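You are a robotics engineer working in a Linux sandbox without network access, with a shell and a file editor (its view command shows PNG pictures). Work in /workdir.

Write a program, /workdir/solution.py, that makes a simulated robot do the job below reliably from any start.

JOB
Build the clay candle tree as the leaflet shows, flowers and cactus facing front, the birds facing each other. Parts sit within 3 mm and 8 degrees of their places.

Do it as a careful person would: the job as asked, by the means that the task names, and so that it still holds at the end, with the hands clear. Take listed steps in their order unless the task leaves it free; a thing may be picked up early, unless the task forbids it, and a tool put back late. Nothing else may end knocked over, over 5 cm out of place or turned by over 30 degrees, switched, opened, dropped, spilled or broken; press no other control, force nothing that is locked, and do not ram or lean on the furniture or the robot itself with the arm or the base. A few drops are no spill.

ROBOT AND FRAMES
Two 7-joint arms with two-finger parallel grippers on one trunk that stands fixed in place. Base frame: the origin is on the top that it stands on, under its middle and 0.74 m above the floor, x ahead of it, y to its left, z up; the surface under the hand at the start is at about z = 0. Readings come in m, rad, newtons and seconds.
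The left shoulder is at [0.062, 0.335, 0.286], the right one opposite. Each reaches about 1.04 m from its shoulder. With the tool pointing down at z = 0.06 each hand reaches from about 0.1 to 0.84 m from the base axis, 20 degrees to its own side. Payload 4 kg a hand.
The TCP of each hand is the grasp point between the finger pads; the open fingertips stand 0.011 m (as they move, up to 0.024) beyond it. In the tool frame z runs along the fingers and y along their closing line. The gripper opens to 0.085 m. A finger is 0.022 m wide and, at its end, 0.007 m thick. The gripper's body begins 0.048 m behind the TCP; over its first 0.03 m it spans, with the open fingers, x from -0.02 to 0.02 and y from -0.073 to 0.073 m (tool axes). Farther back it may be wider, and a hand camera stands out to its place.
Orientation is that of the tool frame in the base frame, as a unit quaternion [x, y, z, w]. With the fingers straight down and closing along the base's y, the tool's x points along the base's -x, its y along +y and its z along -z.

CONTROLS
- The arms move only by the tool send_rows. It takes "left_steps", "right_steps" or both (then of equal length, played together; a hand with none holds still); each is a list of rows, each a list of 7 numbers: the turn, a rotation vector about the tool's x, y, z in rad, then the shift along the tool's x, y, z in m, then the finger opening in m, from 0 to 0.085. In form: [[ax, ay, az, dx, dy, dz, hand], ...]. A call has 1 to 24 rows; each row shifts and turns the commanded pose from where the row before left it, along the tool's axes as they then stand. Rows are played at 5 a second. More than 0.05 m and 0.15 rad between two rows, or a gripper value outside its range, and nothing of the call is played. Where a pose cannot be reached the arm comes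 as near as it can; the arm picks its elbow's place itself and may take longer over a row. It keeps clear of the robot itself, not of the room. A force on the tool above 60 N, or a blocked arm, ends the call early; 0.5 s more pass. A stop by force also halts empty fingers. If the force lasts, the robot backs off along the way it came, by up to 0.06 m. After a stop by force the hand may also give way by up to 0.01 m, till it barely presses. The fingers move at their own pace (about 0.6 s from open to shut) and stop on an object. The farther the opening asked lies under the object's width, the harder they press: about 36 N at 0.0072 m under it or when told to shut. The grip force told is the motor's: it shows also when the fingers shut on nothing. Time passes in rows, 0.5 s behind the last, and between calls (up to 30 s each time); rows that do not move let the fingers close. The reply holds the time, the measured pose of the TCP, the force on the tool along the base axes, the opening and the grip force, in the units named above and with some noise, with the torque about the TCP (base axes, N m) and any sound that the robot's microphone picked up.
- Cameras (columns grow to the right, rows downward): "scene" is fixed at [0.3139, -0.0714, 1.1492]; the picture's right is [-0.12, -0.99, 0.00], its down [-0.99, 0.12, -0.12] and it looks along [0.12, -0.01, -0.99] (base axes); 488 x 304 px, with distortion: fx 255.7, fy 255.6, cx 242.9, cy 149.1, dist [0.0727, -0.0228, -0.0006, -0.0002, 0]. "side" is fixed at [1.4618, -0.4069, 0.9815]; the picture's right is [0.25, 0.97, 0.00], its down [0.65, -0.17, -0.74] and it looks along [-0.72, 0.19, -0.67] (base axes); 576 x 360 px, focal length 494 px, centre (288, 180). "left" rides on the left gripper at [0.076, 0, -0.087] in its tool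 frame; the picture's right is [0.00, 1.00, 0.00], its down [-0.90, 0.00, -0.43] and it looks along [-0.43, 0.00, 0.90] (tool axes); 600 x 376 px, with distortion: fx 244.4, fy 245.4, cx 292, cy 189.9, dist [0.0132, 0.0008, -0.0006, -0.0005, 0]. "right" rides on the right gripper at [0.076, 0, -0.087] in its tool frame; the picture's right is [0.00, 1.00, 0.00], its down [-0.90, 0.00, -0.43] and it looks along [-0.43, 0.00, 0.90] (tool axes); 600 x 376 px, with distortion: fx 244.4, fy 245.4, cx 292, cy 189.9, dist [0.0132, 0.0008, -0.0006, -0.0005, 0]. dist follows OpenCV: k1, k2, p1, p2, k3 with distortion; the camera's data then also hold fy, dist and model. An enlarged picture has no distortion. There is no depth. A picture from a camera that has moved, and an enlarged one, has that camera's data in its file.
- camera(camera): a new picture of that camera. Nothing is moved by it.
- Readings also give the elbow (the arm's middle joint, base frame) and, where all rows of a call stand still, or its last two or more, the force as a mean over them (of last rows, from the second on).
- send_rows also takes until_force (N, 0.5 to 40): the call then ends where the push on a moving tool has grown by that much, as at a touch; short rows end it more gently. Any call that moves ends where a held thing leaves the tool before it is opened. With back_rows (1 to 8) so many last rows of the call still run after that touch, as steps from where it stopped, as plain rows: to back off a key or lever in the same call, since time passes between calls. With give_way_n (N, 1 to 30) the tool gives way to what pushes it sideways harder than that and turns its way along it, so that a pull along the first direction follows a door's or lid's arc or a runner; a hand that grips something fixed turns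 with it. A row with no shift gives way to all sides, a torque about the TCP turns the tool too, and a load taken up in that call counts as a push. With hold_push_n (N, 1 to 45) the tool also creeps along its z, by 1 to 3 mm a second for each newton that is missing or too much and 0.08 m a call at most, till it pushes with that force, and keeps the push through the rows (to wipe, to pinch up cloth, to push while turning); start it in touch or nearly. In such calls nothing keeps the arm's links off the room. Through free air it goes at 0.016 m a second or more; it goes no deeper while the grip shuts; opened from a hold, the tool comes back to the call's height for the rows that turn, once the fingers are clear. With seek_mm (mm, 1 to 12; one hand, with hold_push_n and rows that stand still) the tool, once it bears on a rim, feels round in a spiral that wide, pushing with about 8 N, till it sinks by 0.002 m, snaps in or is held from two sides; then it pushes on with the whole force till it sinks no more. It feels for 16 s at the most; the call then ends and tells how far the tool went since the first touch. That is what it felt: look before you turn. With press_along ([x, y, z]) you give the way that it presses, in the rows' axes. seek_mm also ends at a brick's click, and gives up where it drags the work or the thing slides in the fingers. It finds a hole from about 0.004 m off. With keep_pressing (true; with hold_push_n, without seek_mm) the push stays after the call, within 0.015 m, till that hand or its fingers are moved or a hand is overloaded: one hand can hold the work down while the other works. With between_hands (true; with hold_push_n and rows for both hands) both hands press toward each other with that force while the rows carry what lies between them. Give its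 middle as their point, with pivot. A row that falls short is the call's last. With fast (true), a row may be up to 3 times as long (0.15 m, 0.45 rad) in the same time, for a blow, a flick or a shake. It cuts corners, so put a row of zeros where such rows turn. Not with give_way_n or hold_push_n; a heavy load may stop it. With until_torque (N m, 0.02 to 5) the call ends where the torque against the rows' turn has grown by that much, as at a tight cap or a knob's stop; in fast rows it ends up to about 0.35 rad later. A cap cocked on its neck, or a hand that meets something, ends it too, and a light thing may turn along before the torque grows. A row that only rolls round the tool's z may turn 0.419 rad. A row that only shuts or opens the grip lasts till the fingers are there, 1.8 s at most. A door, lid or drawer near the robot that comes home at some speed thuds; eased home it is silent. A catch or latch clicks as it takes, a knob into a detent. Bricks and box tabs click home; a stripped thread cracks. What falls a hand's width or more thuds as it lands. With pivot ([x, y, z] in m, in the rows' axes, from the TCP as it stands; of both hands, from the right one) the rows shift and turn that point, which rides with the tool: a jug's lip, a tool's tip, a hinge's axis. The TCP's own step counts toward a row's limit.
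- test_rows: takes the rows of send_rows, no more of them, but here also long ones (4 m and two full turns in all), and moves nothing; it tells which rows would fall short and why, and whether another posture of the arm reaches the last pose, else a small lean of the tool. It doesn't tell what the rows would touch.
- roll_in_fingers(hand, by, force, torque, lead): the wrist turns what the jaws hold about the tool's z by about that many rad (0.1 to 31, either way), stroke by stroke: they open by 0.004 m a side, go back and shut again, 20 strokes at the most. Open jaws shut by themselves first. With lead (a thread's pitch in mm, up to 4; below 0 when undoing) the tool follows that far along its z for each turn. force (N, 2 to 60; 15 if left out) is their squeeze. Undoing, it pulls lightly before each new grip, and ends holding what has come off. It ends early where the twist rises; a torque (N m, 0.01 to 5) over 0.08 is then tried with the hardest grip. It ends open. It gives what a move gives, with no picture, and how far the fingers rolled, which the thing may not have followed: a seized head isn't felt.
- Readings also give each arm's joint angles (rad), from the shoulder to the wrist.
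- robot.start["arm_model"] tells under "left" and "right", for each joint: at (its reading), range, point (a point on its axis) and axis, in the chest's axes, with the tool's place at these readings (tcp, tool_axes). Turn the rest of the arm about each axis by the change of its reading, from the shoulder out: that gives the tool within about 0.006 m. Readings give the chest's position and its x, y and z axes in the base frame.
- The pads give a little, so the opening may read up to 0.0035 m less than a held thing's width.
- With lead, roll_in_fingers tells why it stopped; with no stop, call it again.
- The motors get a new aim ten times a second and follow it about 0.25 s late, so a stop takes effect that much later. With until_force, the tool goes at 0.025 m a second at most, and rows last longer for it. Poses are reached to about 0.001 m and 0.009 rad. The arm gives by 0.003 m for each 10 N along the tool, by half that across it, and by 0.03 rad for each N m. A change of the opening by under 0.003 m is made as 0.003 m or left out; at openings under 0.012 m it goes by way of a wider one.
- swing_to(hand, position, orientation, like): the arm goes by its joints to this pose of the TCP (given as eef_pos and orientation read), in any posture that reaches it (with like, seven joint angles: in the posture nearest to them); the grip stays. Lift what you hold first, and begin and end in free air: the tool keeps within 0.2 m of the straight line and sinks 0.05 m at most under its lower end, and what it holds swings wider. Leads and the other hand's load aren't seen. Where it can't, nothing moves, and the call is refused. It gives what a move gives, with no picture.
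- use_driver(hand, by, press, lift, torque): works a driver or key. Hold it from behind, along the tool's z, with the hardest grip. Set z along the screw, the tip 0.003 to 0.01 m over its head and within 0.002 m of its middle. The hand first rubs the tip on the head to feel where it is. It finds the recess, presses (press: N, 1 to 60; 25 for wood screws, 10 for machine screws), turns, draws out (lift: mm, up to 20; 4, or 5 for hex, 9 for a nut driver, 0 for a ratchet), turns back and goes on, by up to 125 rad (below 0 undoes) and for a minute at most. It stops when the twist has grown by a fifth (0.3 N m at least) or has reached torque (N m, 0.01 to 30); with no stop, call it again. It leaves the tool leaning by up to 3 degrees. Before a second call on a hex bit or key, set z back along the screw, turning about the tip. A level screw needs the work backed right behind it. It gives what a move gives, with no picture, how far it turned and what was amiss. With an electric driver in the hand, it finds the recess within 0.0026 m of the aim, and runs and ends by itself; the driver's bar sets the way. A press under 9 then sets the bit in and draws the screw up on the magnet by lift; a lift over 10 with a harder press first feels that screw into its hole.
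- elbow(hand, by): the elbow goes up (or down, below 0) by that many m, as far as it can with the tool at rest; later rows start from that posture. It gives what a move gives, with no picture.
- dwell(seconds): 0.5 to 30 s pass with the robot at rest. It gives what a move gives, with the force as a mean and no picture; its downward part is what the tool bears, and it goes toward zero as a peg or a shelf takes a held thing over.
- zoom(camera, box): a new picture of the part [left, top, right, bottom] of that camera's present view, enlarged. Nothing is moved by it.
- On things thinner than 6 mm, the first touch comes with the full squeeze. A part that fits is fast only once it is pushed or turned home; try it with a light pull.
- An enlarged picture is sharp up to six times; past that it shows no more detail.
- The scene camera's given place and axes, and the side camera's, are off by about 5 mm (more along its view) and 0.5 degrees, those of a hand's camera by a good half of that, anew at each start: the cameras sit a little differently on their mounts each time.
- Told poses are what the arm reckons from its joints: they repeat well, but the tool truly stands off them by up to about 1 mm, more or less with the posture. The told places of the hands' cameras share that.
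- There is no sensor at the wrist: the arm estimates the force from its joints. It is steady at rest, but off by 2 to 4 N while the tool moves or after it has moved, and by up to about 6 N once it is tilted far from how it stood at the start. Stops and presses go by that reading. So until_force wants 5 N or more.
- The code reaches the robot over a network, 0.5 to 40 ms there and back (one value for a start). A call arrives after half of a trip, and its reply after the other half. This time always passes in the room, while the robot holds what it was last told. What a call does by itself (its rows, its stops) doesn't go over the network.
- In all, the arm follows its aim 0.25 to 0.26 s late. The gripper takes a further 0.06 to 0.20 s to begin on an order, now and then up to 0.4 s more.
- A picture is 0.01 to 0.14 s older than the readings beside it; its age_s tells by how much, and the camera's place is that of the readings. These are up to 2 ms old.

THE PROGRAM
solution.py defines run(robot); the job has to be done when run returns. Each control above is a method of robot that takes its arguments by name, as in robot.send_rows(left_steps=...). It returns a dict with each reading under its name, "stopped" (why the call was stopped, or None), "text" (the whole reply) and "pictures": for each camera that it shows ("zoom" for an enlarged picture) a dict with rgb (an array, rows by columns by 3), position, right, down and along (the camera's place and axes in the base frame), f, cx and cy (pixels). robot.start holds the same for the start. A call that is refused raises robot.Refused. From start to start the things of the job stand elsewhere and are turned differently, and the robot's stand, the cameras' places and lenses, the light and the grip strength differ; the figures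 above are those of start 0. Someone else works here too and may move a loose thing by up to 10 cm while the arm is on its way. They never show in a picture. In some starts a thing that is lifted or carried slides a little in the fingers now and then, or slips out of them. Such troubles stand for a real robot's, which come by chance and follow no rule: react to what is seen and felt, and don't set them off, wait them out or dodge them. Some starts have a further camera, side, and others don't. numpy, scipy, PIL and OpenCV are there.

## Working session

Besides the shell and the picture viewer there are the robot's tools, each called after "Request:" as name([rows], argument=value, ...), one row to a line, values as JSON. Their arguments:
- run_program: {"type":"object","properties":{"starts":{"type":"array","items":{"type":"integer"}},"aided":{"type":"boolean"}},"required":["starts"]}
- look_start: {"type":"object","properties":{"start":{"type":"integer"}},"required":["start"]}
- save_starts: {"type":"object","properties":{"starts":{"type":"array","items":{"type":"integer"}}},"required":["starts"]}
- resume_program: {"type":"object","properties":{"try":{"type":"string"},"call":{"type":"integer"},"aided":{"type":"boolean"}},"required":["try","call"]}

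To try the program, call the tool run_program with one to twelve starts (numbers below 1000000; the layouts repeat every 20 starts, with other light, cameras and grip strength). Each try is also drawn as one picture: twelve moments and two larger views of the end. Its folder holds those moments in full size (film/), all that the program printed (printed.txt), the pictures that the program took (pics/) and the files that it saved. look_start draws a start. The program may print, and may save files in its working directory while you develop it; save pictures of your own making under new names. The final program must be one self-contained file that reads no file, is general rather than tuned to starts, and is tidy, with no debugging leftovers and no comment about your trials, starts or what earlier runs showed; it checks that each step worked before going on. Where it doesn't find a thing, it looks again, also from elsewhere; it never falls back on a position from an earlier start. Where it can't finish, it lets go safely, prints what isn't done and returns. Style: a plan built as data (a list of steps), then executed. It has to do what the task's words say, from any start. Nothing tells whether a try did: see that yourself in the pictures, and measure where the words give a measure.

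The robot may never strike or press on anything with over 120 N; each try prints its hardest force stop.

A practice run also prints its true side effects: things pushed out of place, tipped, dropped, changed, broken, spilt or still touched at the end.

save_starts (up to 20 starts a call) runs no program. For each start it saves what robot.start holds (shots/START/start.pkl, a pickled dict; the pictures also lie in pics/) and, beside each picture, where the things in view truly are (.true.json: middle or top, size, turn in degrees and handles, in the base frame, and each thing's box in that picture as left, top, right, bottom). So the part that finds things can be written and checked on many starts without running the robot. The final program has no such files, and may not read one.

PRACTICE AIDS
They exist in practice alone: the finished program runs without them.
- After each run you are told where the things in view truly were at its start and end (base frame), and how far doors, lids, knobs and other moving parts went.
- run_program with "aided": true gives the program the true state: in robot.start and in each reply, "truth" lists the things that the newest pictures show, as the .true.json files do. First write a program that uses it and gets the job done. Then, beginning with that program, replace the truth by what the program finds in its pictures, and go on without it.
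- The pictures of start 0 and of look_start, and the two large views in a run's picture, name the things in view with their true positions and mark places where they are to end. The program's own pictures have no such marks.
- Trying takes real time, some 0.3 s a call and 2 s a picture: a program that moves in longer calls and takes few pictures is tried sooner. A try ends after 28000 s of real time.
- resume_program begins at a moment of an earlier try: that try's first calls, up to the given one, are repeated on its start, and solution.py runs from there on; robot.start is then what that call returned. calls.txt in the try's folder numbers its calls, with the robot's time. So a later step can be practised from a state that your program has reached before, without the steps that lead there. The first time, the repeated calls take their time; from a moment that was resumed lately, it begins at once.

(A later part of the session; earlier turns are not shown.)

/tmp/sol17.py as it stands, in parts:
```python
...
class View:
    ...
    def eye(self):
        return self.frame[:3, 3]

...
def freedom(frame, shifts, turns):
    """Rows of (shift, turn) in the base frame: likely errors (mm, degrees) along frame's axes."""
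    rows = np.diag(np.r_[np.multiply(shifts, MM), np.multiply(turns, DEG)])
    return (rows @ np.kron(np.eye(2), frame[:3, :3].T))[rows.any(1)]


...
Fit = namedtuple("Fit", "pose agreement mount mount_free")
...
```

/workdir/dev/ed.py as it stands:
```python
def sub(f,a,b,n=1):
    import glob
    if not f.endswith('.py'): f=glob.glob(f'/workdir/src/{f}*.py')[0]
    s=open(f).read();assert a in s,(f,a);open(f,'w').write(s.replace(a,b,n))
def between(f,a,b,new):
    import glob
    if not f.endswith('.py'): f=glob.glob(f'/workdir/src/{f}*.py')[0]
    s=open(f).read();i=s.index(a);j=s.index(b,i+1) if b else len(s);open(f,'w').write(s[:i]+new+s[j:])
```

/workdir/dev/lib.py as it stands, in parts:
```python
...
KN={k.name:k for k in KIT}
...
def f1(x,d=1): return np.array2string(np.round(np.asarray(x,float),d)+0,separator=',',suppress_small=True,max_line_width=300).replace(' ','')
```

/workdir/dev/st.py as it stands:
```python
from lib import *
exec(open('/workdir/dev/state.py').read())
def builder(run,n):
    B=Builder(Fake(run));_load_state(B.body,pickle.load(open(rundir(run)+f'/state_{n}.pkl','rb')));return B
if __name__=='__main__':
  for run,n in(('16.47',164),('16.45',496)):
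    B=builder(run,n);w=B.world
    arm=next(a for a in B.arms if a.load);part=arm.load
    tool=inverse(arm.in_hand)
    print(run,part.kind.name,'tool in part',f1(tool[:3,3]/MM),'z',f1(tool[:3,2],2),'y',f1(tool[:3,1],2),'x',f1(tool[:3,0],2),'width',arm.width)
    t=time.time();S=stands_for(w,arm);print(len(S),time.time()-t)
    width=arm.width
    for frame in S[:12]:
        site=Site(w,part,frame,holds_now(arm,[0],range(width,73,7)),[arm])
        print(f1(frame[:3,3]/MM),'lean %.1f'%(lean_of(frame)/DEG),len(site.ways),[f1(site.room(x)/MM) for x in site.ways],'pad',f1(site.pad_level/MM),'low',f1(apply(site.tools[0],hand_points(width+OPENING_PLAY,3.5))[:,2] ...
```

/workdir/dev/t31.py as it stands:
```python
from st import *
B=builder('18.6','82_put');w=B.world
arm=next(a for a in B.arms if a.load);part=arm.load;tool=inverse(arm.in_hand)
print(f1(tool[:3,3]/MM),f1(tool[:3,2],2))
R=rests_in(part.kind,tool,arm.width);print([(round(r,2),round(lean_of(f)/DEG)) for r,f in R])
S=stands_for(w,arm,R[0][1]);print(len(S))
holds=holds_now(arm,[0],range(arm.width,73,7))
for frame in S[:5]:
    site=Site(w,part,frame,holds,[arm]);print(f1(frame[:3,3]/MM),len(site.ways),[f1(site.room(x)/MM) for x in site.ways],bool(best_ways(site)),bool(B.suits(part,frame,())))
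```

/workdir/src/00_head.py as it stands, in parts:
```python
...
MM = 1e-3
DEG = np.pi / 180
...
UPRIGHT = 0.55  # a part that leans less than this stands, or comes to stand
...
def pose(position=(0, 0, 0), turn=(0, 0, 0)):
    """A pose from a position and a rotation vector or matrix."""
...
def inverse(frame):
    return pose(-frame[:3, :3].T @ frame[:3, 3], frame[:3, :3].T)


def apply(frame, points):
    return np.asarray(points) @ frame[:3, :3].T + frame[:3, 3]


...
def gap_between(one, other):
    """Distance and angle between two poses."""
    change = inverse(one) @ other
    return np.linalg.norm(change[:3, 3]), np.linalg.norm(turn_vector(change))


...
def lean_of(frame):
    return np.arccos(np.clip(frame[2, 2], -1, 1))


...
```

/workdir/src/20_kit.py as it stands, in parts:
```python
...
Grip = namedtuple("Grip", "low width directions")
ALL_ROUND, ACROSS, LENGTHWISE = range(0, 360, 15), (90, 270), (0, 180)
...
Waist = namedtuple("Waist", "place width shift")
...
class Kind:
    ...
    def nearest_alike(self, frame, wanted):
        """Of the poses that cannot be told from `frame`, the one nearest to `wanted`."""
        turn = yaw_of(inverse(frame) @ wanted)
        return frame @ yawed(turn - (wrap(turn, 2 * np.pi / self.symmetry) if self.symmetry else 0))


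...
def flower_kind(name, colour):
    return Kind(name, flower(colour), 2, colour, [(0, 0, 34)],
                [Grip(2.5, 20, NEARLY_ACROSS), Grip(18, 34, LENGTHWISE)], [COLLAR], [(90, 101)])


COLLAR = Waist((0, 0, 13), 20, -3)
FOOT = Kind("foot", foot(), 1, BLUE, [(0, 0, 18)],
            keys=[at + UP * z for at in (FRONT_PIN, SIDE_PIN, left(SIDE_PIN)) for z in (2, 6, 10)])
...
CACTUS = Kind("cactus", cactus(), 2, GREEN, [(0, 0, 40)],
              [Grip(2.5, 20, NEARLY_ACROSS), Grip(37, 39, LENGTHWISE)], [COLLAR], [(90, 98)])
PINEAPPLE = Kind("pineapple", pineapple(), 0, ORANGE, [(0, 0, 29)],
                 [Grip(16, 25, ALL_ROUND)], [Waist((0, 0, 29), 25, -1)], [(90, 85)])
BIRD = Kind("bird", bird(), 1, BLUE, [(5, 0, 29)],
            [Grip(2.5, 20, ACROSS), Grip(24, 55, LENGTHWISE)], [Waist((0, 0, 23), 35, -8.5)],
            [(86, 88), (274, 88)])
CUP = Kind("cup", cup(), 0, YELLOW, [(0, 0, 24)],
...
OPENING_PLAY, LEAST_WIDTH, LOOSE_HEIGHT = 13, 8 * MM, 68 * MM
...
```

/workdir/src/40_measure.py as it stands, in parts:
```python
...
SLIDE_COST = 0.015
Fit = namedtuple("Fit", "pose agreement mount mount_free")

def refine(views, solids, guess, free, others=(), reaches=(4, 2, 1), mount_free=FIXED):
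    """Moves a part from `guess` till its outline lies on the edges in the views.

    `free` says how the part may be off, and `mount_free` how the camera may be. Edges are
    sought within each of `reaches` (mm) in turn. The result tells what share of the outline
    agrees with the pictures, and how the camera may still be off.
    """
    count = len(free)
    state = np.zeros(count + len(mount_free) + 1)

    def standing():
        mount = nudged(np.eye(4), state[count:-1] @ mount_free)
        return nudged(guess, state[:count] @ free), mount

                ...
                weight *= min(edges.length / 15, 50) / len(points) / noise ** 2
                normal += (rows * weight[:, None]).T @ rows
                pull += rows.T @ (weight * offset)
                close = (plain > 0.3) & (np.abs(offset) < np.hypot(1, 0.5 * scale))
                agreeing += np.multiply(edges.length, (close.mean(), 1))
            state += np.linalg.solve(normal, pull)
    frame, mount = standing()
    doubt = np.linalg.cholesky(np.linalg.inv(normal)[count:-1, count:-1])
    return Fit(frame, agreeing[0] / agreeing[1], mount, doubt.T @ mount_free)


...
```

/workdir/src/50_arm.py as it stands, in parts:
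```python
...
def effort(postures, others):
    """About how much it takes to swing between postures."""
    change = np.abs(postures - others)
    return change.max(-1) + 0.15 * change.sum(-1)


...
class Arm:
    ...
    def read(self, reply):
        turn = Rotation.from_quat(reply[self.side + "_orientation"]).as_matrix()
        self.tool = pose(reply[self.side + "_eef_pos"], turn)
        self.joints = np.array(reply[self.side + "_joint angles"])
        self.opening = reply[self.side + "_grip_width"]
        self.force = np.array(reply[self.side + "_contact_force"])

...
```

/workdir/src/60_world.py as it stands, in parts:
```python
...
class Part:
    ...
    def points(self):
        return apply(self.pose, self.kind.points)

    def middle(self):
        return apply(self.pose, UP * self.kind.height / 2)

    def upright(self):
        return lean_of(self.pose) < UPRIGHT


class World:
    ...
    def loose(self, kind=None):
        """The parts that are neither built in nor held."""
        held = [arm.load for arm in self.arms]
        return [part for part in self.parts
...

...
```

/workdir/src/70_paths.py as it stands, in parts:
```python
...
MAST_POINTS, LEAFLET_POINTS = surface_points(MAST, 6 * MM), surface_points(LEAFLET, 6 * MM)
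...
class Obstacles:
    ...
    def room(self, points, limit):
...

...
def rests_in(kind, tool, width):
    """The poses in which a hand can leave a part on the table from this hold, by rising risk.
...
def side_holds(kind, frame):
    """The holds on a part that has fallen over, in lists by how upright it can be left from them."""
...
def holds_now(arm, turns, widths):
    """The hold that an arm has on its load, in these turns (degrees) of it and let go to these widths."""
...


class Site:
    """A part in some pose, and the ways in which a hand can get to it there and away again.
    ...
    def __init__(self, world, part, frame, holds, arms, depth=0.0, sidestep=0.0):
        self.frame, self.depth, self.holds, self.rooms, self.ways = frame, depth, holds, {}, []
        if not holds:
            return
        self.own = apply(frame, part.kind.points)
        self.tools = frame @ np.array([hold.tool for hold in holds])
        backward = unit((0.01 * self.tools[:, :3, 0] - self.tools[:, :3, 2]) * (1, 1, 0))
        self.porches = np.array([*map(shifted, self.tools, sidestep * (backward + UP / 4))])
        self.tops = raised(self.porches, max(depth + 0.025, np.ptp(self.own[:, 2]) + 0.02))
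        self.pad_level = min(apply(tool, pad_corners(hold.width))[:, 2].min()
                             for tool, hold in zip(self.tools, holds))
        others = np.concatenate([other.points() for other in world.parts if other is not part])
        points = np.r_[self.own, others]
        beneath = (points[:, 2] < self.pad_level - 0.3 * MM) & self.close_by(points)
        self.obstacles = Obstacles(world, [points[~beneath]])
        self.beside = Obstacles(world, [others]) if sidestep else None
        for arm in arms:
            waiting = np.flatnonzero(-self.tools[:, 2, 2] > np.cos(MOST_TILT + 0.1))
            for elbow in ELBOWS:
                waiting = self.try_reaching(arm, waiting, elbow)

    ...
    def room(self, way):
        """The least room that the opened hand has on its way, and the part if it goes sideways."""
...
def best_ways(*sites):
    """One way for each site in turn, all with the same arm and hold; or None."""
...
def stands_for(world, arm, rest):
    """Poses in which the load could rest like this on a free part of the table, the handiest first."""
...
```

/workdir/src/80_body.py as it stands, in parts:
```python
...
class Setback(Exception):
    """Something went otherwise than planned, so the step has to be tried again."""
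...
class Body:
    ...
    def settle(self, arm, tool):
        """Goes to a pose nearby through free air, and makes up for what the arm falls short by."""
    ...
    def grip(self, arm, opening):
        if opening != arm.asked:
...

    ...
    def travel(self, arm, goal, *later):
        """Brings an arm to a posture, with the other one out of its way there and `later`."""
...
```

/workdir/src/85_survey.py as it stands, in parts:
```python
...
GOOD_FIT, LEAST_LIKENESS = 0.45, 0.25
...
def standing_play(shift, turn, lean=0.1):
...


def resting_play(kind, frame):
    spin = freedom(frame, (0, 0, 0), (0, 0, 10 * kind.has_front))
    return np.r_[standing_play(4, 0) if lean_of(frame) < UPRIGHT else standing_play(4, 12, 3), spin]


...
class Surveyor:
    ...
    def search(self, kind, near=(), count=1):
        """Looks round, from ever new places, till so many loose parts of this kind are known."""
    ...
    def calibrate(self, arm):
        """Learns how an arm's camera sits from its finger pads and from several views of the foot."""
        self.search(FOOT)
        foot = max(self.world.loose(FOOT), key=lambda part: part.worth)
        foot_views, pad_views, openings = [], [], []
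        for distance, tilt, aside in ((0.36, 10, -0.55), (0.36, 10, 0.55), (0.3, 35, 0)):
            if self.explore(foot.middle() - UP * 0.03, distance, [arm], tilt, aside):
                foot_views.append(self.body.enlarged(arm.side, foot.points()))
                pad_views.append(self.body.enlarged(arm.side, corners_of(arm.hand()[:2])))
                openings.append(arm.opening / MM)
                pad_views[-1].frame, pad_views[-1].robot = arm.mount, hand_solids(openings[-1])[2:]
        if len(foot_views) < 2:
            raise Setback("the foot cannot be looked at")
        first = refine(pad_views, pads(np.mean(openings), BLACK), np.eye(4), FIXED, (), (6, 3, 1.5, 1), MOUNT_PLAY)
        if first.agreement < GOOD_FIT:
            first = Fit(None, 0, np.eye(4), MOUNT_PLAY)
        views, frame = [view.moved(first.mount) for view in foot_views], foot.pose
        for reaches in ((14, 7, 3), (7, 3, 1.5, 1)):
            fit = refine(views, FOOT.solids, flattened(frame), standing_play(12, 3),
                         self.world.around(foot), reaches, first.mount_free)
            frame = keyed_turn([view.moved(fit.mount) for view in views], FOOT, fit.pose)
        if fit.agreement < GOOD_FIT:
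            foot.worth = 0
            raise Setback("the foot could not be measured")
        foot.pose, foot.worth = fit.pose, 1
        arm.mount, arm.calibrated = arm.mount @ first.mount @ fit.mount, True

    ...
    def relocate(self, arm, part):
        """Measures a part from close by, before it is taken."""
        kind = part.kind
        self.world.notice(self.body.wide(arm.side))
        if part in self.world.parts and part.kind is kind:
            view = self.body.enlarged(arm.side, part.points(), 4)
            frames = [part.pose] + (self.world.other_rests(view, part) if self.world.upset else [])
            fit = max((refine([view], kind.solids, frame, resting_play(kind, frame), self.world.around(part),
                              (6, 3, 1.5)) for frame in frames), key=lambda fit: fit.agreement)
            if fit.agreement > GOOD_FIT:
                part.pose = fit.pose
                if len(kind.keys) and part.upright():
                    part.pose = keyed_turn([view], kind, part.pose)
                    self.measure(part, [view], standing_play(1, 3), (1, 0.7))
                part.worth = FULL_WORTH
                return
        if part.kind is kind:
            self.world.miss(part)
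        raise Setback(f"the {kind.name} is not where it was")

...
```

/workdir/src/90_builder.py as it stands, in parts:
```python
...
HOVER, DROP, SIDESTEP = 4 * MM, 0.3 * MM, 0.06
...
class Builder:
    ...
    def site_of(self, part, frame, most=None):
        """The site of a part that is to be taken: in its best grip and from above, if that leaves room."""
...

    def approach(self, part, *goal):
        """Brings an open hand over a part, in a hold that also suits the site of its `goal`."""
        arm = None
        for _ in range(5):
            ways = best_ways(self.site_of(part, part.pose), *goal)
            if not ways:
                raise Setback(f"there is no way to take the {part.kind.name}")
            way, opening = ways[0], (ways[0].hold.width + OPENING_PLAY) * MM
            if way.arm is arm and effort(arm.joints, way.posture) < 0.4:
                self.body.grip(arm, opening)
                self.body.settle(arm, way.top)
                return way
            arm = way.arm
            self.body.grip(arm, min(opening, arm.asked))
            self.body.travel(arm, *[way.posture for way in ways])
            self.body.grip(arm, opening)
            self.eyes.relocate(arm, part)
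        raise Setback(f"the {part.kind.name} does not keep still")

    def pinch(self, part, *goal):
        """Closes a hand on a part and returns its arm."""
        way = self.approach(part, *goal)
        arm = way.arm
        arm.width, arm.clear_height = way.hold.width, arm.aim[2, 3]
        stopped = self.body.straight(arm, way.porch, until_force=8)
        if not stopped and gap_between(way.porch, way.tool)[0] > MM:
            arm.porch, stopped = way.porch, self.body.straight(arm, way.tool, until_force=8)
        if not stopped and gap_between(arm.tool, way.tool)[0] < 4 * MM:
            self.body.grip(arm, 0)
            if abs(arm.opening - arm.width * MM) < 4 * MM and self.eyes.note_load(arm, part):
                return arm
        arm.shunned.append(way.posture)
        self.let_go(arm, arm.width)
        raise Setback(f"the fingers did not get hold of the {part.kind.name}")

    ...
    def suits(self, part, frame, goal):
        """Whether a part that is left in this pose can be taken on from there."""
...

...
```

```bash
cd /workdir; awk '$1>=130 && $1<=228' runs/018_start3/log.txt | grep -vE "swing|grip . 0\.0[3-9]" | cut -c1-175 | head -70
```

```text
 130  260.5 NOTE DROP pink flower [407.,52.,118.]
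 132  263.0 NOTE miss pink_flower[407,51]0.60L
 132  263.0 SETBACK the part slipped out
 134  266.7   notice +pink_flower[434,-86]0.55L
 134  266.7   grip r 0 -> 0.0 drift [0.,0.,0.][0.,0.,0.]
 138  277.4   fit pink flower 1 agree 0.96 moved [1.3,0.1,0.][1.6,-3.6,1.8] at [434.9,-83.7,12.3] yaw 25.7 lean 99.3
 138  277.4   fit pink flower 1 agree 0.15 moved [-0.5,-0.4,-0.3][-0.,0.1,6.1] at [412.4,-35.8,-0.3] yaw 28.6 lean 0.1
 138  277.4   fit pink flower 1 agree 0.95 moved [2.1,-0.1,0.8][1.6,-3.6,1.7] at [434.9,-83.7,12.3] yaw 25.7 lean 99.3
 139  280.2   straight r 2.1 err [-0.2,0.2,-0.1] [-0.3,0.1,0.1] F [0.2,-1.,-0.2] 
 140  282.4   straight r 41.1 err [0.1,0.3,-0.2] [-0.2,0.1,0.] F [1.7,-0.6,0.1] {'until_force': 8}
 141  283.3 EVENT pink clay flower [424.,-63.,8.] -> [423.,-58.,8.] yaw 26.0 26.0 tilt 98
 141  283.3   grip r 0 -> 0.0199 drift [-0.3,0.4,-1.1][-0.,0.,-0.1]
 142  283.3   fit pink flower 1 agree 0.91 moved [0.6,-0.7,5.7][0.7,-0.6,2.1] at [433.,-78.3,12.] yaw 25.9 lean 98.6
 143  284.6   straight r 40.3 err [-0.6,0.1,-0.] [-0.2,0.1,0.] F [2.6,-0.9,-0.4] 
 143  284.6 NOTE put_down pink flower 0
 146  289.6   in hand [-4.2,-0.,20.6] change [0.,-0.,0.][0.,0.,0.] true [0.6,-0.4,0.7] yaw 0.1 tilt 101 foot [-0.3,-0.1,0.5] yaw 0.3 tilt 0 alike 0.65
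 148  291.2   straight r 0.5 err [-0.1,-0.2,-0.2] [0.1,-0.,-0.1] F [1.1,0.7,-0.9] 
 149  293.9   straight r 41.5 err [0.,0.3,0.9] [0.3,0.,0.] F [1.3,-0.8,3.8] {'until_force': 7}
 151  296.4   straight r 40.9 err [0.1,0.1,-0.2] [0.3,0.,0.] F [1.6,0.7,-1.1] 
 153  296.4   fit pink flower 1 agree 0.95 moved [-0.2,0.4,0.4][2.2,0.2,-4.1] at [336.3,-19.3,12.9] yaw 30.5 lean 98.6
 153  296.4   fit pink flower 1 agree 0.16 moved [-0.1,-0.2,-0.3][0.,-0.,9.5] at [309.,26.2,-0.3] yaw 32.0 lean 0.0
 153  296.4   fit pink flower 1 agree 0.94 moved [3.2,-0.3,1.6][2.,-7.9,-1.4] at [336.7,-19.9,12.3] yaw 30.5 lean 99.0
 156  299.5   fit pink flower 1 agree 0.96 moved [0.,0.2,0.5][-0.2,0.1,-0.2] at [336.1,-18.9,12.7] yaw 30.4 lean 98.8
 156  299.5   fit pink flower 1 agree 0.18 moved [0.7,-2.2,-0.3][0.,-0.,7.3] at [308.7,26.8,-0.3] yaw 29.8 lean 0.0
 156  299.5   fit pink flower 1 agree 0.95 moved [4.6,-0.2,1.1][2.1,-7.9,-1.6] at [336.3,-19.2,12.3] yaw 30.5 lean 98.9
 157  302.2   straight r 0.4 err [-0.1,0.5,0.] [-0.2,-0.2,-0.2] F [1.2,-0.3,-0.7] 
 158  304.3   straight r 41.1 err [-0.1,-0.1,-0.4] [0.1,0.,-0.] F [1.7,0.7,0.3] {'until_force': 8}
 159  305.3   grip r 0 -> 0.0296 drift [0.1,0.,-0.4][0.,0.,0.]
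 161  307.3   straight r 41.3 err [0.1,-0.1,0.7] [0.2,-0.,-0.1] F [2.4,0.2,-0.7] 
 161  307.3 SETBACK the fingers did not get hold of the pink flower
 169  330.7   fit pink flower 1 agree 0.95 moved [-0.5,0.2,0.2][0.1,-0.2,-2.3] at [335.5,-19.,12.4] yaw 31.0 lean 98.7
 169  330.7   fit pink flower 1 agree 0.19 moved [1.3,-1.1,-0.3][-0.,0.,5.6] at [308.6,26.7,-0.3] yaw 28.1 lean 0.0
 169  330.7   fit pink flower 1 agree 0.94 moved [3.2,-0.2,1.7][2.1,-8.,-3.9] at [335.7,-19.3,12.2] yaw 31.0 lean 99.1
 170  333.3   straight l 0.9 err [-0.2,-0.4,-0.9] [0.2,0.2,0.1] F [-0.6,-1.1,-2.] 
 171  335.5   straight l 40.2 err [0.4,0.1,-0.3] [0.1,0.2,0.1] F [0.9,-0.8,-2.1] {'until_force': 8}
 172  336.4   grip l 0 -> 0.0296 drift [0.1,-0.1,0.1][0.,0.,0.]
 174  338.4   straight l 41.5 err [0.9,-0.,-0.2] [0.2,0.1,0.2] F [-0.6,-2.,-1.6] 
 174  338.4 SETBACK the fingers did not get hold of the pink flower
 180  357.1   fit pink flower 1 agree 0.96 moved [0.8,0.2,-0.9][-0.4,-0.6,4.9] at [336.7,-19.4,12.4] yaw 30.8 lean 99.1
 180  357.1   fit pink flower 1 agree 0.24 moved [0.3,-0.1,-0.3][-0.,0.,-7.1] at [305.4,34.6,-0.3] yaw 60.4 lean 0.0
 180  357.1   fit pink flower 1 agree 0.96 moved [3.7,-0.3,1.7][1.7,-8.7,1.] at [336.8,-19.5,12.3] yaw 30.8 lean 99.1
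 185  371.4   fit pink flower 1 agree 0.95 moved [0.5,0.1,0.1][-0.1,0.2,-0.2] at [337.,-19.1,12.3] yaw 30.7 lean 99.2
 185  371.4   fit pink flower 1 agree 0.15 moved [1.7,-0.9,-0.3][0.,-0.,9.6] at [309.,26.6,-0.3] yaw 32.1 lean 0.0
 185  371.4   fit pink flower 1 agree 0.95 moved [3.6,-0.3,1.7][1.5,-8.5,0.9] at [337.1,-19.2,12.3] yaw 30.7 lean 99.4
 186  373.9   straight r 1.0 err [0.5,0.1,0.2] [0.,0.2,0.1] F [2.1,-0.7,-0.6] 
 187  376.1   straight r 41.4 err [0.1,0.2,0.2] [-0.1,0.1,0.] F [1.4,0.1,1.4] {'until_force': 8}
 188  377.1   grip r 0 -> 0.0292 drift [-0.,-0.1,0.][-0.1,0.2,-0.]
 190  379.1   straight r 41.1 err [-0.1,-0.4,0.4] [0.,0.2,0.1] F [1.5,0.2,-0.6] 
 190  379.1 SETBACK the fingers did not get hold of the pink flower
 195  390.4   fit pink flower 1 agree 0.95 moved [0.1,0.2,-1.6][-0.,0.7,-4.5] at [336.,-20.4,12.4] yaw 30.7 lean 99.2
 195  390.4   fit pink flower 1 agree 0.16 moved [1.1,-0.6,-0.3][-0.,0.,6.8] at [308.4,26.1,-0.3] yaw 29.3 lean 0.0
 195  390.4   fit pink flower 1 agree 0.95 moved [3.1,-0.3,1.6][1.8,-7.7,-3.7] at [336.,-20.5,12.3] yaw 30.7 lean 99.3
 201  411.1   fit pink flower 1 agree 0.96 moved [-0.1,0.1,0.3][0.2,0.1,-0.3] at [335.8,-20.2,12.2] yaw 30.6 lean 99.0
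 201  411.1   fit pink flower 1 agree 0.14 moved [2.,-2.3,-0.3][-0.,-0.,7.] at [305.7,29.9,-0.3] yaw 7.0 lean 0.0
 201  411.1   fit pink flower 1 agree 0.97 moved [4.4,-0.1,0.9][2.,-7.6,-3.9] at [335.8,-20.3,12.2] yaw 30.6 lean 99.1
 202  413.7   straight l 0.9 err [0.4,-0.7,0.] [-0.,-0.2,0.3] F [0.1,-0.4,-2.3] 
 203  415.8   straight l 41.2 err [-0.6,-0.3,-0.8] [-0.1,-0.,0.2] F [-0.3,-0.9,-1.1] {'until_force': 8}
 204  416.9 EVENT pink clay flower [325.,0.,8.] -> [322.,4.,8.] yaw 30.0 31.0 tilt 99
 204  416.9   grip l 0 -> 0.0199 drift [-0.9,0.8,-1.1][0.2,-0.,0.5]
 205  416.9   fit pink flower 1 agree 0.87 moved [0.,-0.5,5.2][-0.,-0.3,0.6] at [333.2,-15.8,11.8] yaw 30.9 lean 99.2
 206  418.3   straight l 40.6 err [0.4,0.2,-0.1] [-0.1,-0.1,-0.3] F [-2.2,-0.9,-1.8] 
 206  418.3 NOTE put_down pink flower 0
 210  433.2   in hand [-3.9,-0.,21.4] change [0.1,0.,0.1][-0.1,-0.,0.2] true [-0.1,0.1,-1.5] yaw -0.3 tilt 17 foot [-0.3,-0.1,0.5] yaw 0.3 tilt 0 alike 0.48
 212  435.6   straight l 0.7 err [0.3,-0.2,-0.2] [0.2,0.1,0.2] F [-1.4,1.8,0.] 
 213  439.7   straight l 69.3 err [-0.6,-1.,-0.] [0.2,0.1,0.2] F [-1.8,0.4,0.] {'until_force': 7}
 214  440.8 EVENT pink clay flower [365.,11.,31.] -> [335.,-12.,8.] yaw 115.0 110.0 tilt 99
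 215  442.1   straight l 69.6 err [-0.5,-0.3,0.6] [0.2,0.,0.2] F [-1.5,0.5,-0.2] 
 216  442.1   notice -pink_flower[371,15]0.00 +pink_flower[357,-4]0.60L
 216  442.1 NOTE miss pink_flower[371,15]0.00
 216  442.1 SETBACK the pink flower is not where it was
```

```bash
cd /workdir; cat > dev/gr.py <<'EOF'
"""gr.py run kind: closings on fallen parts, and what came of them"""
import sys,glob,re
for r in sorted(glob.glob(f'/workdir/runs/{int(sys.argv[1]):03d}_start*')):
    L=open(r+'/log.txt').read().split('\n');k=sys.argv[2];last='';out=[];on=False
    for i,l in enumerate(L):
        w=l.split()
        if ' fit ' in l: last=l
        if re.search(r'grip . 0 ->',l) and float(w[6])>.008 and f'fit {k} ' in last:
            n=L[i+1];best=max((x for x in L[max(i-25,0):i] if f'fit {k} ' in x and x.split()[0]==last.split()[0]),key=lambda x:x.split('agree ')[1][:4])
            if float(best.split('lean ')[1])<30 and not(' fit ' in n and float(n.split('lean ')[1])>30): on=False;continue
            on=True;out.append(f"{w[0]}:w{float(w[6])*1000:.1f}"+(' a'+n.split('agree ')[1].split(' at')[0].replace('moved ','') if ' fit ' in n else ''))
        elif on and 'in hand' in l: out.append('h'+l.split('in hand ')[1].split(' true')[0].replace('change ','')+l.split('alike')[1])
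        elif on and 'EVENT' in l and k.split()[-1] in l: out.append('E'+l.split('tilt ')[1])
        elif on and ('SETBACK' in l or 'STOPPED' in l): out.append('!'+' '.join(w[3:8]));on='STOPPED' in l
    if out: print('==',r.split('start')[1],*out[:int(sys.argv[3]) if sys.argv[3:] else 14])
EOF
for k in cactus bird candle "short bough" cup; do echo "### $k"; python3 dev/gr.py 18 "$k"; done
```

```text
### cactus
== 3 291:w19.9 a0.95 [-0.2,-0.6,0.1][-0.1,-0.,0.1] h[-9.9,0.1,13.5] [0.,-0.,-0.][-0.1,0.,0.1] 0.69 310:w19.9 a0.94 [0.1,-0.7,0.2][-0.1,0.,-2.3] h[-9.3,0.1,12.9] [-0.,-0.4,0.1][-0.1,0.,-0.7] 0.69 332:w19.5 a0.96 [-0.3,-0.6,0.5][0.4,0.1,0.8] h[-9.2,-0.,15.3] [-0.1,0.1,-0.][-0.,0.,-0.7] 0.65 355:w19.9 a0.98 [0.2,-0.5,0.4][0.1,-0.2,-0.6] h[-9.5,0.1,15.8] [0.,-0.1,0.1][-0.2,0.,-0.] 0.79 372:w19.9 a0.95 [0.,0.,0.4][0.2,-0.1,0.3] h[-9.,0.2,18.2] [0.1,-0.1,0.2][-0.,-0.,-0.2] 0.46 E2 !the part slipped out 580:w19.5 a0.92 [0.,-0.9,0.4][0.,-0.,0.1] h[-9.5,-0.,14.2] [-0.,0.1,0.][0.1,0.,-0.4] 0.60
== 7 131:w19.9 a0.91 [-0.1,-0.7,0.1][-0.6,0.1,0.9] h[-9.7,0.1,16.7] [0.,0.1,-0.][-0.,0.,0.5] 0.64 !there is no free way 163:w19.9 a0.92 [0.5,-0.7,-0.3][-0.4,-0.2,0.5] h[-9.7,0.2,14.9] [0.,0.,0.1][-0.1,0.,-1.4] 0.51 !the cactus does not keep 235:w19.9 a0.97 [0.2,-0.7,0.2][0.,-0.1,-0.7] h[-9.7,0.2,15.] [0.1,0.1,0.][0.1,0.,-0.2] 0.78 !the cactus does not keep
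### bird
== 1 84:w27.2 !the fingers did not get
== 2 523:w27.5 !the fingers did not get 532:w27.5 !the fingers did not get 541:w24.0 E93 !the fingers did not get 549:w33.2 a0.95 [2.4,1.4,1.5][1.6,-2.9,0.5] h[-12.1,-1.8,20.6] [-0.,0.2,0.][0.8,-0.1,-0.4] 0.56 E0 !the part slipped out
== 3 93:w33.6 a0.97 [1.,-0.5,0.7][-0.4,-1.,-0.2] h[-12.5,1.,21.] [0.,-0.3,0.2][-1.,-0.1,0.6] 0.52 E0 !the part slipped out
== 7 588:w32.9 a0.91 [2.6,0.6,1.9][0.1,-4.7,0.8] h[-11.1,-2.6,22.2] [-0.,0.4,-0.][1.2,-0.1,-0.] 0.56 !send_rows stopped in row 15 E0 !there is no place for
### candle
== 2 600:w18.0 a0.79 [0.2,-0.7,0.8][-0.1,-0.1,0.3] h[-31.6,0.1,30.1] [0.,-0.1,-0.][-0.1,0.,-0.] 0.49 !there is no place for
== 7 479:w18.0 a0.53 [0.2,1.2,0.1][11.,-1.1,-0.2] h[-28.,-0.,35.3] [0.,0.1,0.][0.1,0.,0.] 0.49 !the candle is not where 502:w17.5 a0.80 [-0.5,-0.4,-0.][-0.4,0.3,0.2] h[-31.6,-0.1,31.1] [0.,0.,-0.][0.,0.,0.] 0.56 !the short bough is not
### short bough
== 3 633:w21.6 a0.78 [0.4,-0.2,0.1][-0.4,-0.2,-0.3] h[-41.8,-73.3,27.4] [-0.2,1.6,0.1][1.3,0.1,-0.6] 0.49 E0
### cup
== 1 417:w41.6 a0.80 [2.1,0.7,-4.6][0.,-0.1,-0.2] h[8.,0.,-10.6] [-0.,0.,0.][0.,0.,0.] 0.63 E60 443:w41.6 a0.98 [0.1,-1.,0.2][-0.1,0.1,1.5] h[17.4,-0.,27.7] [0.,0.1,-0.1][-0.2,-0.,-0.] 0.75 !the part slipped out
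== 2 78:w41.7 a0.37 [-0.2,1.6,-0.7][5.9,-4.2,4.2] !the fingers did not get 623:w41.7 a0.84 [-1.,0.3,-4.6][-0.4,-1.2,-0.1] !there is no place for
== 4 169:w41.7 a0.57 [-0.,-1.3,-1.3][-4.5,-0.6,7.] !there is no place for
== 6 80:w41.1 a0.64 [-0.6,-0.9,-2.2][-5.9,0.4,3.9] !there is no place for
== 7 613:w41.3 a0.53 [-0.7,0.7,-1.7][0.2,3.9,1.7] !there is no place for
```

```bash
cd /workdir; F='swing|grip . 0\.0[3-9]|agree 0\.[0-4]'; awk '$1>=262 && $1<=312' runs/018_start3/log.txt | grep -vE "$F" | cut -c1-165 | head -34; echo; awk '$1>=62 && $1<=100' runs/018_start1/log.txt | grep -vE "$F" | cut -c1-165 | head -30
```

```text
 262  527.8   notice +cactus[285,87]0.60L
 262  527.8   grip r 0 -> 0.0 drift [0.,0.,0.][0.,0.,0.]
 268  541.0   fit cactus 1 agree 0.97 moved [-2.1,-0.1,-0.3][-2.6,2.3,0.3] at [285.4,86.5,11.7] yaw 87.7 lean 100.6
 268  541.0   fit cactus 1 agree 0.97 moved [-1.5,-0.2,-0.5][-2.6,2.3,0.2] at [285.4,86.5,11.8] yaw 87.7 lean 100.6
 272  549.3   fit cactus 1 agree 0.98 moved [-0.4,-0.4,-0.2][0.9,0.1,4.] at [285.5,86.2,12.2] yaw 86.9 lean 99.8
 272  549.3   fit cactus 1 agree 0.97 moved [-1.5,-0.6,0.3][-1.1,2.4,4.5] at [285.5,86.1,12.1] yaw 86.9 lean 99.2
 276  555.7   fit cactus 1 agree 0.97 moved [0.3,-0.2,0.3][-0.9,0.1,-3.7] at [285.2,86.5,12.3] yaw 87.5 lean 100.7
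 276  555.7   fit cactus 1 agree 0.98 moved [-1.6,-0.3,-0.9][-2.5,2.3,0.2] at [285.4,86.5,12.] yaw 87.7 lean 100.5
 280  562.3   fit cactus 1 agree 0.96 moved [-0.1,-0.4,-0.2][0.6,0.1,3.3] at [285.5,86.4,12.4] yaw 87.0 lean 99.9
 280  562.3   fit cactus 1 agree 0.97 moved [-1.6,-0.6,0.2][-1.6,2.4,0.4] at [285.6,86.4,12.1] yaw 87.6 lean 99.6
 284  568.7   fit cactus 1 agree 0.96 moved [-0.1,0.1,0.1][-1.,0.,0.3] at [285.5,86.3,12.] yaw 87.5 lean 100.6
 284  568.7   fit cactus 1 agree 0.96 moved [-1.7,-0.4,0.1][-2.6,2.4,0.4] at [285.5,86.3,11.9] yaw 87.6 lean 100.6
 284  568.7 SETBACK the cactus does not keep still
 288  576.8   fit cactus 1 agree 0.99 moved [0.1,-0.4,0.2][0.2,-0.,1.2] at [285.2,86.4,12.3] yaw 87.3 lean 100.5
 288  576.8   fit cactus 1 agree 0.98 moved [-1.6,-0.5,0.4][-0.8,2.7,6.7] at [285.2,86.4,12.] yaw 86.4 lean 99.0
 289  579.7   straight r 0.6 err [0.4,-0.5,-0.1] [-0.1,0.,-0.1] F [0.9,-0.8,-0.9] 
 290  582.0   straight r 42.8 err [-0.3,-0.2,-1.] [-0.2,0.,-0.1] F [-0.3,-0.2,0.1] {'until_force': 8}
 291  583.1   grip r 0 -> 0.0199 drift [0.1,-0.,-1.][0.,0.,0.]
 292  583.1   fit cactus 1 agree 0.95 moved [-0.2,-0.6,0.1][-0.1,-0.,0.1] at [285.,86.2,12.8] yaw 87.3 lean 100.6
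 293  584.4   straight r 42.9 err [-0.4,-0.5,0.6] [-0.1,0.,-0.2] F [0.6,1.9,-1.2] 
 293  584.4 NOTE put_down cactus 0
 296  589.9   in hand [-9.9,0.1,13.5] change [0.,-0.,-0.][-0.1,0.,0.1] true [2.6,1.1,-0.] yaw -0.2 tilt 97 foot [-0.3,-0.1,0.5] yaw 0.3 tilt 0 alike 0.69
 298  591.3   straight r 0.7 err [-0.3,-0.2,0.1] [-0.1,-0.,-0.2] F [1.7,0.8,-0.1] 
 299  594.0   straight r 41.1 err [-0.,0.2,0.4] [-0.1,-0.,-0.2] F [1.,1.1,1.] {'until_force': 7}
 301  596.1   straight r 40.7 err [0.1,0.2,0.4] [-0.1,-0.,-0.1] F [1.3,1.4,-1.2] 
 303  596.1   fit cactus 1 agree 0.92 moved [0.3,-0.3,0.7][-1.2,0.2,3.6] at [335.8,121.7,12.2] yaw 112.5 lean 99.2
 303  596.1   fit cactus 1 agree 0.93 moved [0.7,-0.4,0.2][-0.6,-0.7,6.6] at [335.9,121.8,11.9] yaw 112.3 lean 98.6
 307  601.2   fit cactus 1 agree 0.94 moved [-0.2,-0.1,-0.4][-1.9,0.1,-3.5] at [336.2,121.8,12.] yaw 112.7 lean 100.5
 307  601.2   fit cactus 1 agree 0.93 moved [0.7,-0.2,0.][-2.3,-0.8,1.6] at [336.3,121.8,11.8] yaw 113.0 lean 100.3
 308  604.1   straight r 1.0 err [-0.5,-0.2,-0.3] [0.1,0.,-0.1] F [0.9,-0.2,-1.8] 
 309  606.4   straight r 43.1 err [-0.1,0.1,-0.] [-0.,0.,-0.1] F [2.5,1.7,0.9] {'until_force': 8}
 310  607.5   grip r 0 -> 0.0199 drift [0.,0.,0.1][-0.1,-0.,-0.]
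 311  607.5   fit cactus 1 agree 0.94 moved [0.1,-0.7,0.2][-0.1,0.,-2.3] at [335.9,121.8,12.7] yaw 113.1 lean 100.6
 312  608.8   straight r 43.5 err [0.1,-0.4,0.3] [0.1,0.,-0.1] F [1.7,0.8,-2.4] 

  63  121.3   fit cup 1 agree 0.94 moved [1.2,-0.4,0.1][0.,-0.,0.] at [757.3,-391.7,0.1] yaw -0.0 lean 0.0
  63  121.3   fit cup 1 agree 0.93 moved [0.3,0.6,0.1][0.,-0.,0.] at [757.3,-391.7,0.1] yaw -0.0 lean 0.0
  63  121.3   fit cup 1 agree 0.52 moved [-0.7,2.9,4.9][12.6,2.9,10.4] at [768.6,-382.3,7.8] yaw 138.8 lean 47.8
  63  121.3   fit cup 1 agree 0.72 moved [-2.,-1.3,2.1][-11.,5.8,-12.3] at [745.3,-400.7,28.7] yaw -43.3 lean 127.1
  63  121.3   fit cup 1 agree 0.85 moved [1.1,0.2,-0.3][-0.8,-0.5,0.] at [760.9,-389.7,36.3] yaw -90.0 lean 179.1
  64  124.9   straight r 6.7 err [-0.4,-0.2,0.] [0.2,-0.,-0.3] F [-0.3,-0.3,-1.] 
  65  127.6   straight r 56.0 err [0.2,-0.1,-0.6] [0.2,0.1,-0.2] F [-0.7,0.2,-0.8] {'until_force': 8}
  66  128.8   grip r 0 -> 0.0276 drift [-0.,-0.1,-0.3][0.,0.,0.]
  67  128.8   fit cup 1 agree 0.90 moved [-0.2,-0.3,0.3][0.,0.,0.] at [757.1,-392.,0.4] yaw -0.0 lean 0.0
  68  130.2   straight r 56.3 err [-0.2,0.3,-0.7] [0.2,0.1,-0.2] F [-1.7,-0.7,-2.] 
  68  130.2 NOTE put_down cup 0
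  71  138.6   in hand [6.9,-0.2,49.5] change [0.1,0.,-0.1][0.,-0.1,0.] true - foot [-0.3,-0.2,1.] yaw -0.1 tilt 0 alike 0.68
  73  140.3   straight r 0.4 err [0.2,0.3,-0.1] [-0.1,0.,-0.2] F [-2.2,-1.1,-1.1] 
  74  143.6   straight r 55.8 err [-0.2,-0.3,0.5] [-0.1,0.1,-0.2] F [-0.9,-0.6,-0.5] {'until_force': 7}
  76  145.7   straight r 55.5 err [-0.8,-0.1,0.7] [-0.1,0.,-0.] F [-0.6,0.2,-0.7] 
  78  145.7   fit cup 1 agree 0.94 moved [-0.,0.4,0.1][0.,-0.,0.] at [575.6,-404.,0.1] yaw 75.3 lean 0.0
  78  145.7   fit cup 1 agree 0.94 moved [-0.5,0.2,0.1][0.,0.,0.] at [575.6,-404.,0.1] yaw 0.0 lean 0.0
  78  145.7   fit cup 1 agree 0.66 moved [4.6,2.,3.5][7.4,-14.2,8.4] at [570.7,-388.,7.8] yaw -163.5 lean 52.7
  78  145.7   fit cup 1 agree 0.73 moved [-0.5,-1.2,1.8][-9.4,3.,-9.4] at [580.3,-418.4,28.6] yaw 24.9 lean 126.0
  78  145.7   fit cup 1 agree 0.82 moved [-0.4,-0.7,-0.3][-0.6,0.1,1.5] at [574.6,-400.,36.3] yaw -91.5 lean 179.4
  81  152.7   fit bird 1 agree 0.95 moved [-0.2,-0.6,-1.][-4.8,-0.5,4.5] at [731.6,-353.1,10.3] yaw 158.1 lean 92.7
  81  152.7   fit bird 1 agree 0.94 moved [0.8,-0.6,-0.5][-4.8,-0.5,4.5] at [731.6,-353.1,10.3] yaw 158.1 lean 92.8
  82  155.5   straight r 1.4 err [-0.2,0.3,-0.] [0.1,-0.1,0.1] F [-1.1,-0.9,-0.5] 
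  83  157.7   straight r 42.0 err [-0.3,0.1,-0.6] [0.1,-0.1,0.1] F [-1.2,0.2,0.] {'until_force': 8}
  84  159.3 EVENT clay bird [725.,-374.,10.] -> [721.,-378.,10.] yaw 158.0 163.0 tilt 89
  84  159.3   grip r 0 -> 0.0272 drift [-0.6,-0.3,-1.7][0.,0.,0.]
  86  161.6   straight r 42.3 err [-0.1,0.2,0.3] [0.,-0.2,0.1] F [-2.4,-1.6,-0.7] 
  86  161.6 SETBACK the fingers did not get hold of the bird
  90  174.0   fit bird 1 agree 0.99 moved [2.4,-0.5,0.3][-3.7,-4.6,4.7] at [726.4,-357.,10.1] yaw 162.3 lean 91.2
  90  174.0   fit bird 1 agree 0.99 moved [2.8,-0.6,-0.5][-3.7,-4.7,4.6] at [726.4,-357.,10.1] yaw 162.4 lean 91.2
```

```bash
cd /workdir; grep -h -A1 -E "grip . 0 -> 0\.0(3[0-9]|4[0-9]|5)" runs/01[2-7]*/log.txt | grep -B1 -E "fit (bird|cactus|.* flower)" | grep -v '^--' | paste - - | awk '{print $7, $12, $13, $14, $15, $16}' | sort | head -20; cat dev/grip2.py | head -30; cd dev; python3 sum.py 18 1 | sed 's/E [^|]*|//g' | tr '|' '\n' | grep -E "^ ?(3[4-9][0-9]|40[0-9]):" | tr '\n' '|' | cut -c1-1000
cat > /tmp/t.py <<'EOF'
from st import *
B=builder(sys.argv[1],sys.argv[2]+'_put');w=B.world
arm=next(a for a in B.arms if a.load);part=arm.load;tool=inverse(arm.in_hand)
print('\ntool',f1(tool[:3,3]/MM),'z',f1(tool[:3,2],2),'x',f1(tool[:3,0],2))
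R=rests_in(part.kind,tool,arm.width);print([(float(round(r,2)),round(lean_of(f)/DEG),round(apply(f,part.kind.points)[:,2].min()/MM)) for r,f in R])
S=stands_for(w,arm,R[0][1]);print(len(S))
holds=holds_now(arm,[0],range(arm.width,73,7))
for frame in S[:5]:
    site=Site(w,part,frame,holds,[arm]);print(f1(frame[:3,3]/MM),len(site.ways),[f1(site.room(x)/MM) for x in site.ways],bool(best_ways(site)),bool(B.suits(part,frame,())))
EOF
cp /tmp/t.py t31.py; ../py t31.py 18.3 293;  ../py t31.py 18.3 312
```

```text
0.0335 fit pink flower 1 agree
0.0335 fit yellow flower 1 agree
0.034 fit pink flower 1 agree
0.038 fit cactus 1 agree 0.94
0.0381 fit cactus 1 agree 0.99
0.0551 fit bird 1 agree 0.99
0.0552 fit bird 1 agree 1.00
0.0553 fit bird 1 agree 0.89

_SECOND = set()
_site_of, _b_init = Builder.site_of, Builder.__init__
def _init2(self, robot):
    _b_init(self, robot)
    rng = np.random.default_rng(int(abs(robot.start["pictures"]["scene"]["position"][0]) * 1e6))
    _SECOND.update([[CACTUS], [BIRD], [YELLOW_FLOWER], []][rng.integers(4)])
    _log("NOTE second grip for", *[k.name for k in _SECOND])
def _site2(self, part, frame):
    if part.kind in _SECOND and part.base is None:
        site = Site(self.world, part, frame, holds_of(part.kind, 1), self.arms)
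        if best_ways(site):
            return site
    return _site_of(self, part, frame)
Builder.site_of, Builder.__init__ = _site2, _init2
_wrap(Builder, "pick", lambda s, k, out, part, *g: _SECOND.discard(part.kind))
 346:no short bough is to be seen (short bough) | 358:N DROP candle [645,-191,103] | 360:N miss candle[645,-191]0.60L | 360:the part slipped out (candle) | 374:there is no way to take the candle (candle) | 374:N make_room candle[649,-117]0.60L 1 | 385:N put_down long bough 0 | 395:N make_room candle[649,-117]0.60L 1 | 397:there is no room to move the candle (candle) | 397:N make_room candle[649,-117]0.60L 1 | 402:there is no room to move the candle (candle) | 402:N make_room candle[649,-117]0.60L 1 | 404:there is no room to move the candle (candle) | 404:N make_room candle[649,-117]0.60L 1 | 407:there is no room to move the candle (candle) |

tool [-0.4,-15.1,7.3] z [0.02,0.98,0.18] x [0.,-0.18,0.98]
[(17.11, 98, 0)]
774
[336.6,121.6,11.7] 8 ['6.3', '8.', '8.', '8.', '8.', '8.', '8.', '8.'] True True
[336.6,121.6,11.7] 8 ['6.3', '8.', '8.', '8.', '8.', '8.', '8.', '8.'] True True
[336.6,121.6,11.7] 8 ['6.3', '8.', '8.', '8.', '8.', '8.', '8.', '8.'] True True
[371.9,86.3,11.7] 8 ['6.3', '8.', '8.', '8.', '8.', '8.', '8.', '8.'] True True
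[371.9,86.3,11.7] 8 ['6.3', '8.', '8.', '8.', '8.', '8.', '8.', '8.'] True True

tool [-0.3,-14.7,6.9] z [0.02,0.98,0.18] x [0.,-0.18,0.98]
[(17.12, 98, 0)]
773
[371.9,86.3,12.] 8 ['6.5', '8.', '8.', '8.', '8.', '8.', '8.', '8.'] True True
[336.6,121.6,12.] 8 ['6.5', '8.', '8.', '8.', '8.', '8.', '8.', '8.'] True True
[336.6,121.6,12.] 8 ['6.5', '8.', '8.', '8.', '8.', '8.', '8.', '8.'] True True
[301.2,157.,12.] 8 ['6.5', '8.', '8.', '8.', '8.', '8.', '8.', '8.'] True True
[301.2,86.3,12.] 8 ['6.5', '8.', '8.', '8.', '8.', '8.', '8.', '8.'] True True
```

```bash
cd /workdir/dev; cat > /tmp/p.py <<'EOF'
from ed import *
sub('20','''COLLAR = Waist((0, 0, 13), 20, -3)
''','''COLLAR = Waist((0, 0, 12), 20, -7)
''')
sub('20','''Grip(18, 34, LENGTHWISE)], [COLLAR], [(90, 101)])''','''Grip(18, 34, LENGTHWISE)],
                [Waist((0, 0, 32), 34, -5), COLLAR], [(90, 99)])''')
sub('20','Grip(37, 39, LENGTHWISE)], [COLLAR], [','Grip(37, 39, LENGTHWISE)],\n              [Waist((0, 0, 30), 23, -5), COLLAR], [')
sub('20','''Grip(24, 55, LENGTHWISE)], [Waist((0, 0, 23), 35, -8.5)],
            [(86, 88), (274, 88)])''','''Grip(24, 55, LENGTHWISE)],
            [Waist((0, 0, 38), 55, -2), COLLAR], [(86, 90), (274, 90)])''')
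sub('40','Fit = namedtuple("Fit", "pose agreement mount mount_free")','Fit = namedtuple("Fit", "pose agreement length mount mount_free")')
sub('40','''The result tells what share of the outline
    agrees with the pictures, and how the camera may still be off.''','''The result tells what share of the outline
    agrees with the pictures, the outline's length, and how the camera may still be off.''')
sub('40','agreeing[0] / agreeing[1], mount','agreeing[0] / agreeing[1], agreeing[1], mount')
sub('85','Fit(None, 0, np.eye(4)','Fit(None, 0, 0, np.eye(4)')
sub('85','''key=lambda fit: fit.agreement)
            if fit.agreement > GOOD_FIT:
                part.pose = fit.pose
''','''key=lambda fit: (fit.agreement - GOOD_FIT) * fit.length)
            if fit.agreement > GOOD_FIT:
                part.pose = kind.nearest_alike(fit.pose, part.pose)
''')
sub('85','standing_play(4, 12, 3), spin]','standing_play(4, 12, 1.5), spin]')
sub('85','spin = freedom(frame, (0, 0, 0), (0, 0, 10 * kind.has_front))\n    return np.r_[standing_play(4, 0) if lean_of(frame) < UPRIGHT else standing_play(4, 12, 1.5), spin]',
 'if lean_of(frame) < UPRIGHT:\n        return standing_play(4, 10 * kind.has_front)\n    return standing_play(4, 12, 1.5)')
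between('90','    def approach(','    def pinch(','''    def approach(self, part, *goal):
        """Brings an open hand over a part, in a hold that also suits the site of its `goal`."""
        arm = ways = None
        for _ in range(5):
            if not ways:
                site = self.site_of(part, part.pose)
                ways = best_ways(site, *goal)
            if not ways:
                raise Setback(f"there is no way to take the {part.kind.name}")
            way, opening = ways[0], (ways[0].hold.width + OPENING_PLAY) * MM
            if way.arm is arm and effort(arm.joints, way.posture) < 0.4:
                self.body.grip(arm, opening)
                self.body.settle(arm, way.top)
                return way
            arm = way.arm
            self.body.grip(arm, min(opening, arm.asked))
            self.body.travel(arm, *[way.posture for way in ways])
            self.body.grip(arm, opening)
            self.eyes.relocate(arm, part)
            still = np.less(gap_between(site.frame, part.pose), (4 * MM, 6 * DEG)).all()
            ways = still and best_ways(Site(self.world, part, part.pose, [way.hold], [arm], 0, site.sidestep), *goal)
        raise Setback(f"the {part.kind.name} does not keep still")

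''')
sub('70','self.frame, self.depth, self.holds, self.rooms, self.ways = frame, depth, holds, {}, []','self.frame, self.holds, self.depth, self.sidestep = frame, holds, depth, sidestep\n        self.rooms, self.ways = {}, []')
EOF
../py /tmp/p.py; ../py t30.py cactus bird "pink flower"; cat > t32.py <<'EOF'
"""t32.py run n kind: why a part cannot be taken"""
from st import *
B=builder(sys.argv[1],sys.argv[2]);w=B.world
for part in w.loose(KN[sys.argv[3]]):
    if part.upright() and len(sys.argv)<5: continue
    print(f1(part.pose[:3,3]/MM),'lean %.1f'%(lean_of(part.pose)/DEG),'axis',f1(part.pose[:3,2],2),'x',f1(part.pose[:3,0],2),'low %.1f'%(part.points()[:,2].min()/MM),'table',f1(apply(inverse(w.table),part.middle())/MM,0),'leaflet %.0f'%(cKDTree(apply(w.leaflet,LEAFLET_POINTS)).query(part.points())[0].min()/MM),
      'near',[(p.kind.name,round(d/MM)) for p in w.parts if p is not part and (d:=cKDTree(p.points()).query(part.points())[0].min())<.05])
    for hs in side_holds(part.kind,part.pose):
        for ss in(0,SIDESTEP):
            s=Site(w,part,part.pose,hs,w.arms,sidestep=ss);r=sorted({round(s.room(x)/MM,1) for x in s.ways})
            print('  ',len(hs),ss,len(s.ways),f1(r[-4:]))
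EOF
../py t32.py 18.1 397 candle; ../py t32.py 18.6 66 "short bough"
```

```text
cactus | L98 | 9/11: room5.9 tilt25 w23.4 x3..7 bite5.5 -> lean2 drop0.0 slant71 | 9/10: room6.4 tilt15 w23.4 x3..7 bite6.0 -> lean12 drop0.0 slant71 | 39/39: room6.7 tilt0 w19.7 x-9..4 bite11.2 -> lean98 drop0.0 slant0
pink flower | L99 | 11/13: room6.9 tilt40 w33.4 x-10..0 bite6.4 -> lean6 drop0.0 slant53 | 10/11: room6.9 tilt10 w33.4 x-1..10 bite5.8 -> lean17 drop0.0 slant72 | 36/36: room6.7 tilt0 w19.7 x-9..4 bite11.3 -> lean99 drop0.0 slant0
bird | L90 | 15/19: room5.5 tilt30 w55.2 x-2..-1 bite8.8 -> lean3 drop0.0 slant57 | 2/13: room5.4 tilt15 w55.2 x-3..-2 bite10.5 -> lean17 drop1.7 slant58 | 29/38: room5.5 tilt0 w55.2 x-3..-2 bite10.7 -> lean90 drop0.0 slant0
bird | L90 | 15/19: room5.3 tilt30 w55.2 x-3..-3 bite4.4 -> lean3 drop0.0 slant57 | 9/13: room5.4 tilt15 w55.2 x-3..-3 bite5.8 -> lean17 drop1.7 slant58 | 38/38: room5.4 tilt0 w55.2 x-2..-2 bite6.0 -> lean90 drop0.0 slant0
[648.9,-117.3,8.9] lean 92.2 axis [-0.04,-1.,-0.04] x [-1.,0.04,0.03] low -2.0 table [-223.,-331.,8.] leaflet 404 near []
   10 0 10 [0.]
   10 0.06 10 [0.]
   1 0 1 [0.]
   1 0.06 1 [0.]
   23 0 35 [0.]
   23 0.06 33 [0.]
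[736.1,-468.6,28.8] lean 127.0 axis [0.57,0.56,-0.6] x [0.72,-0.7,0.02] low -3.2 table [-502.,-185.,14.] leaflet 228 near []
   1 0 0 []
   1 0.06 0 []
   43 0 22 [0.,0.2,0.3,0.4]
   43 0.06 18 [0.,0.2,0.3,0.4]
   10 0 10 [0.2,0.4,0.5,0.8]
   10 0.06 10 [0.2,0.4,0.5,0.8]
   6 0 6 [0.,0.3,0.5,0.8]
   6 0.06 6 [0.,0.3,0.5,0.8]
```

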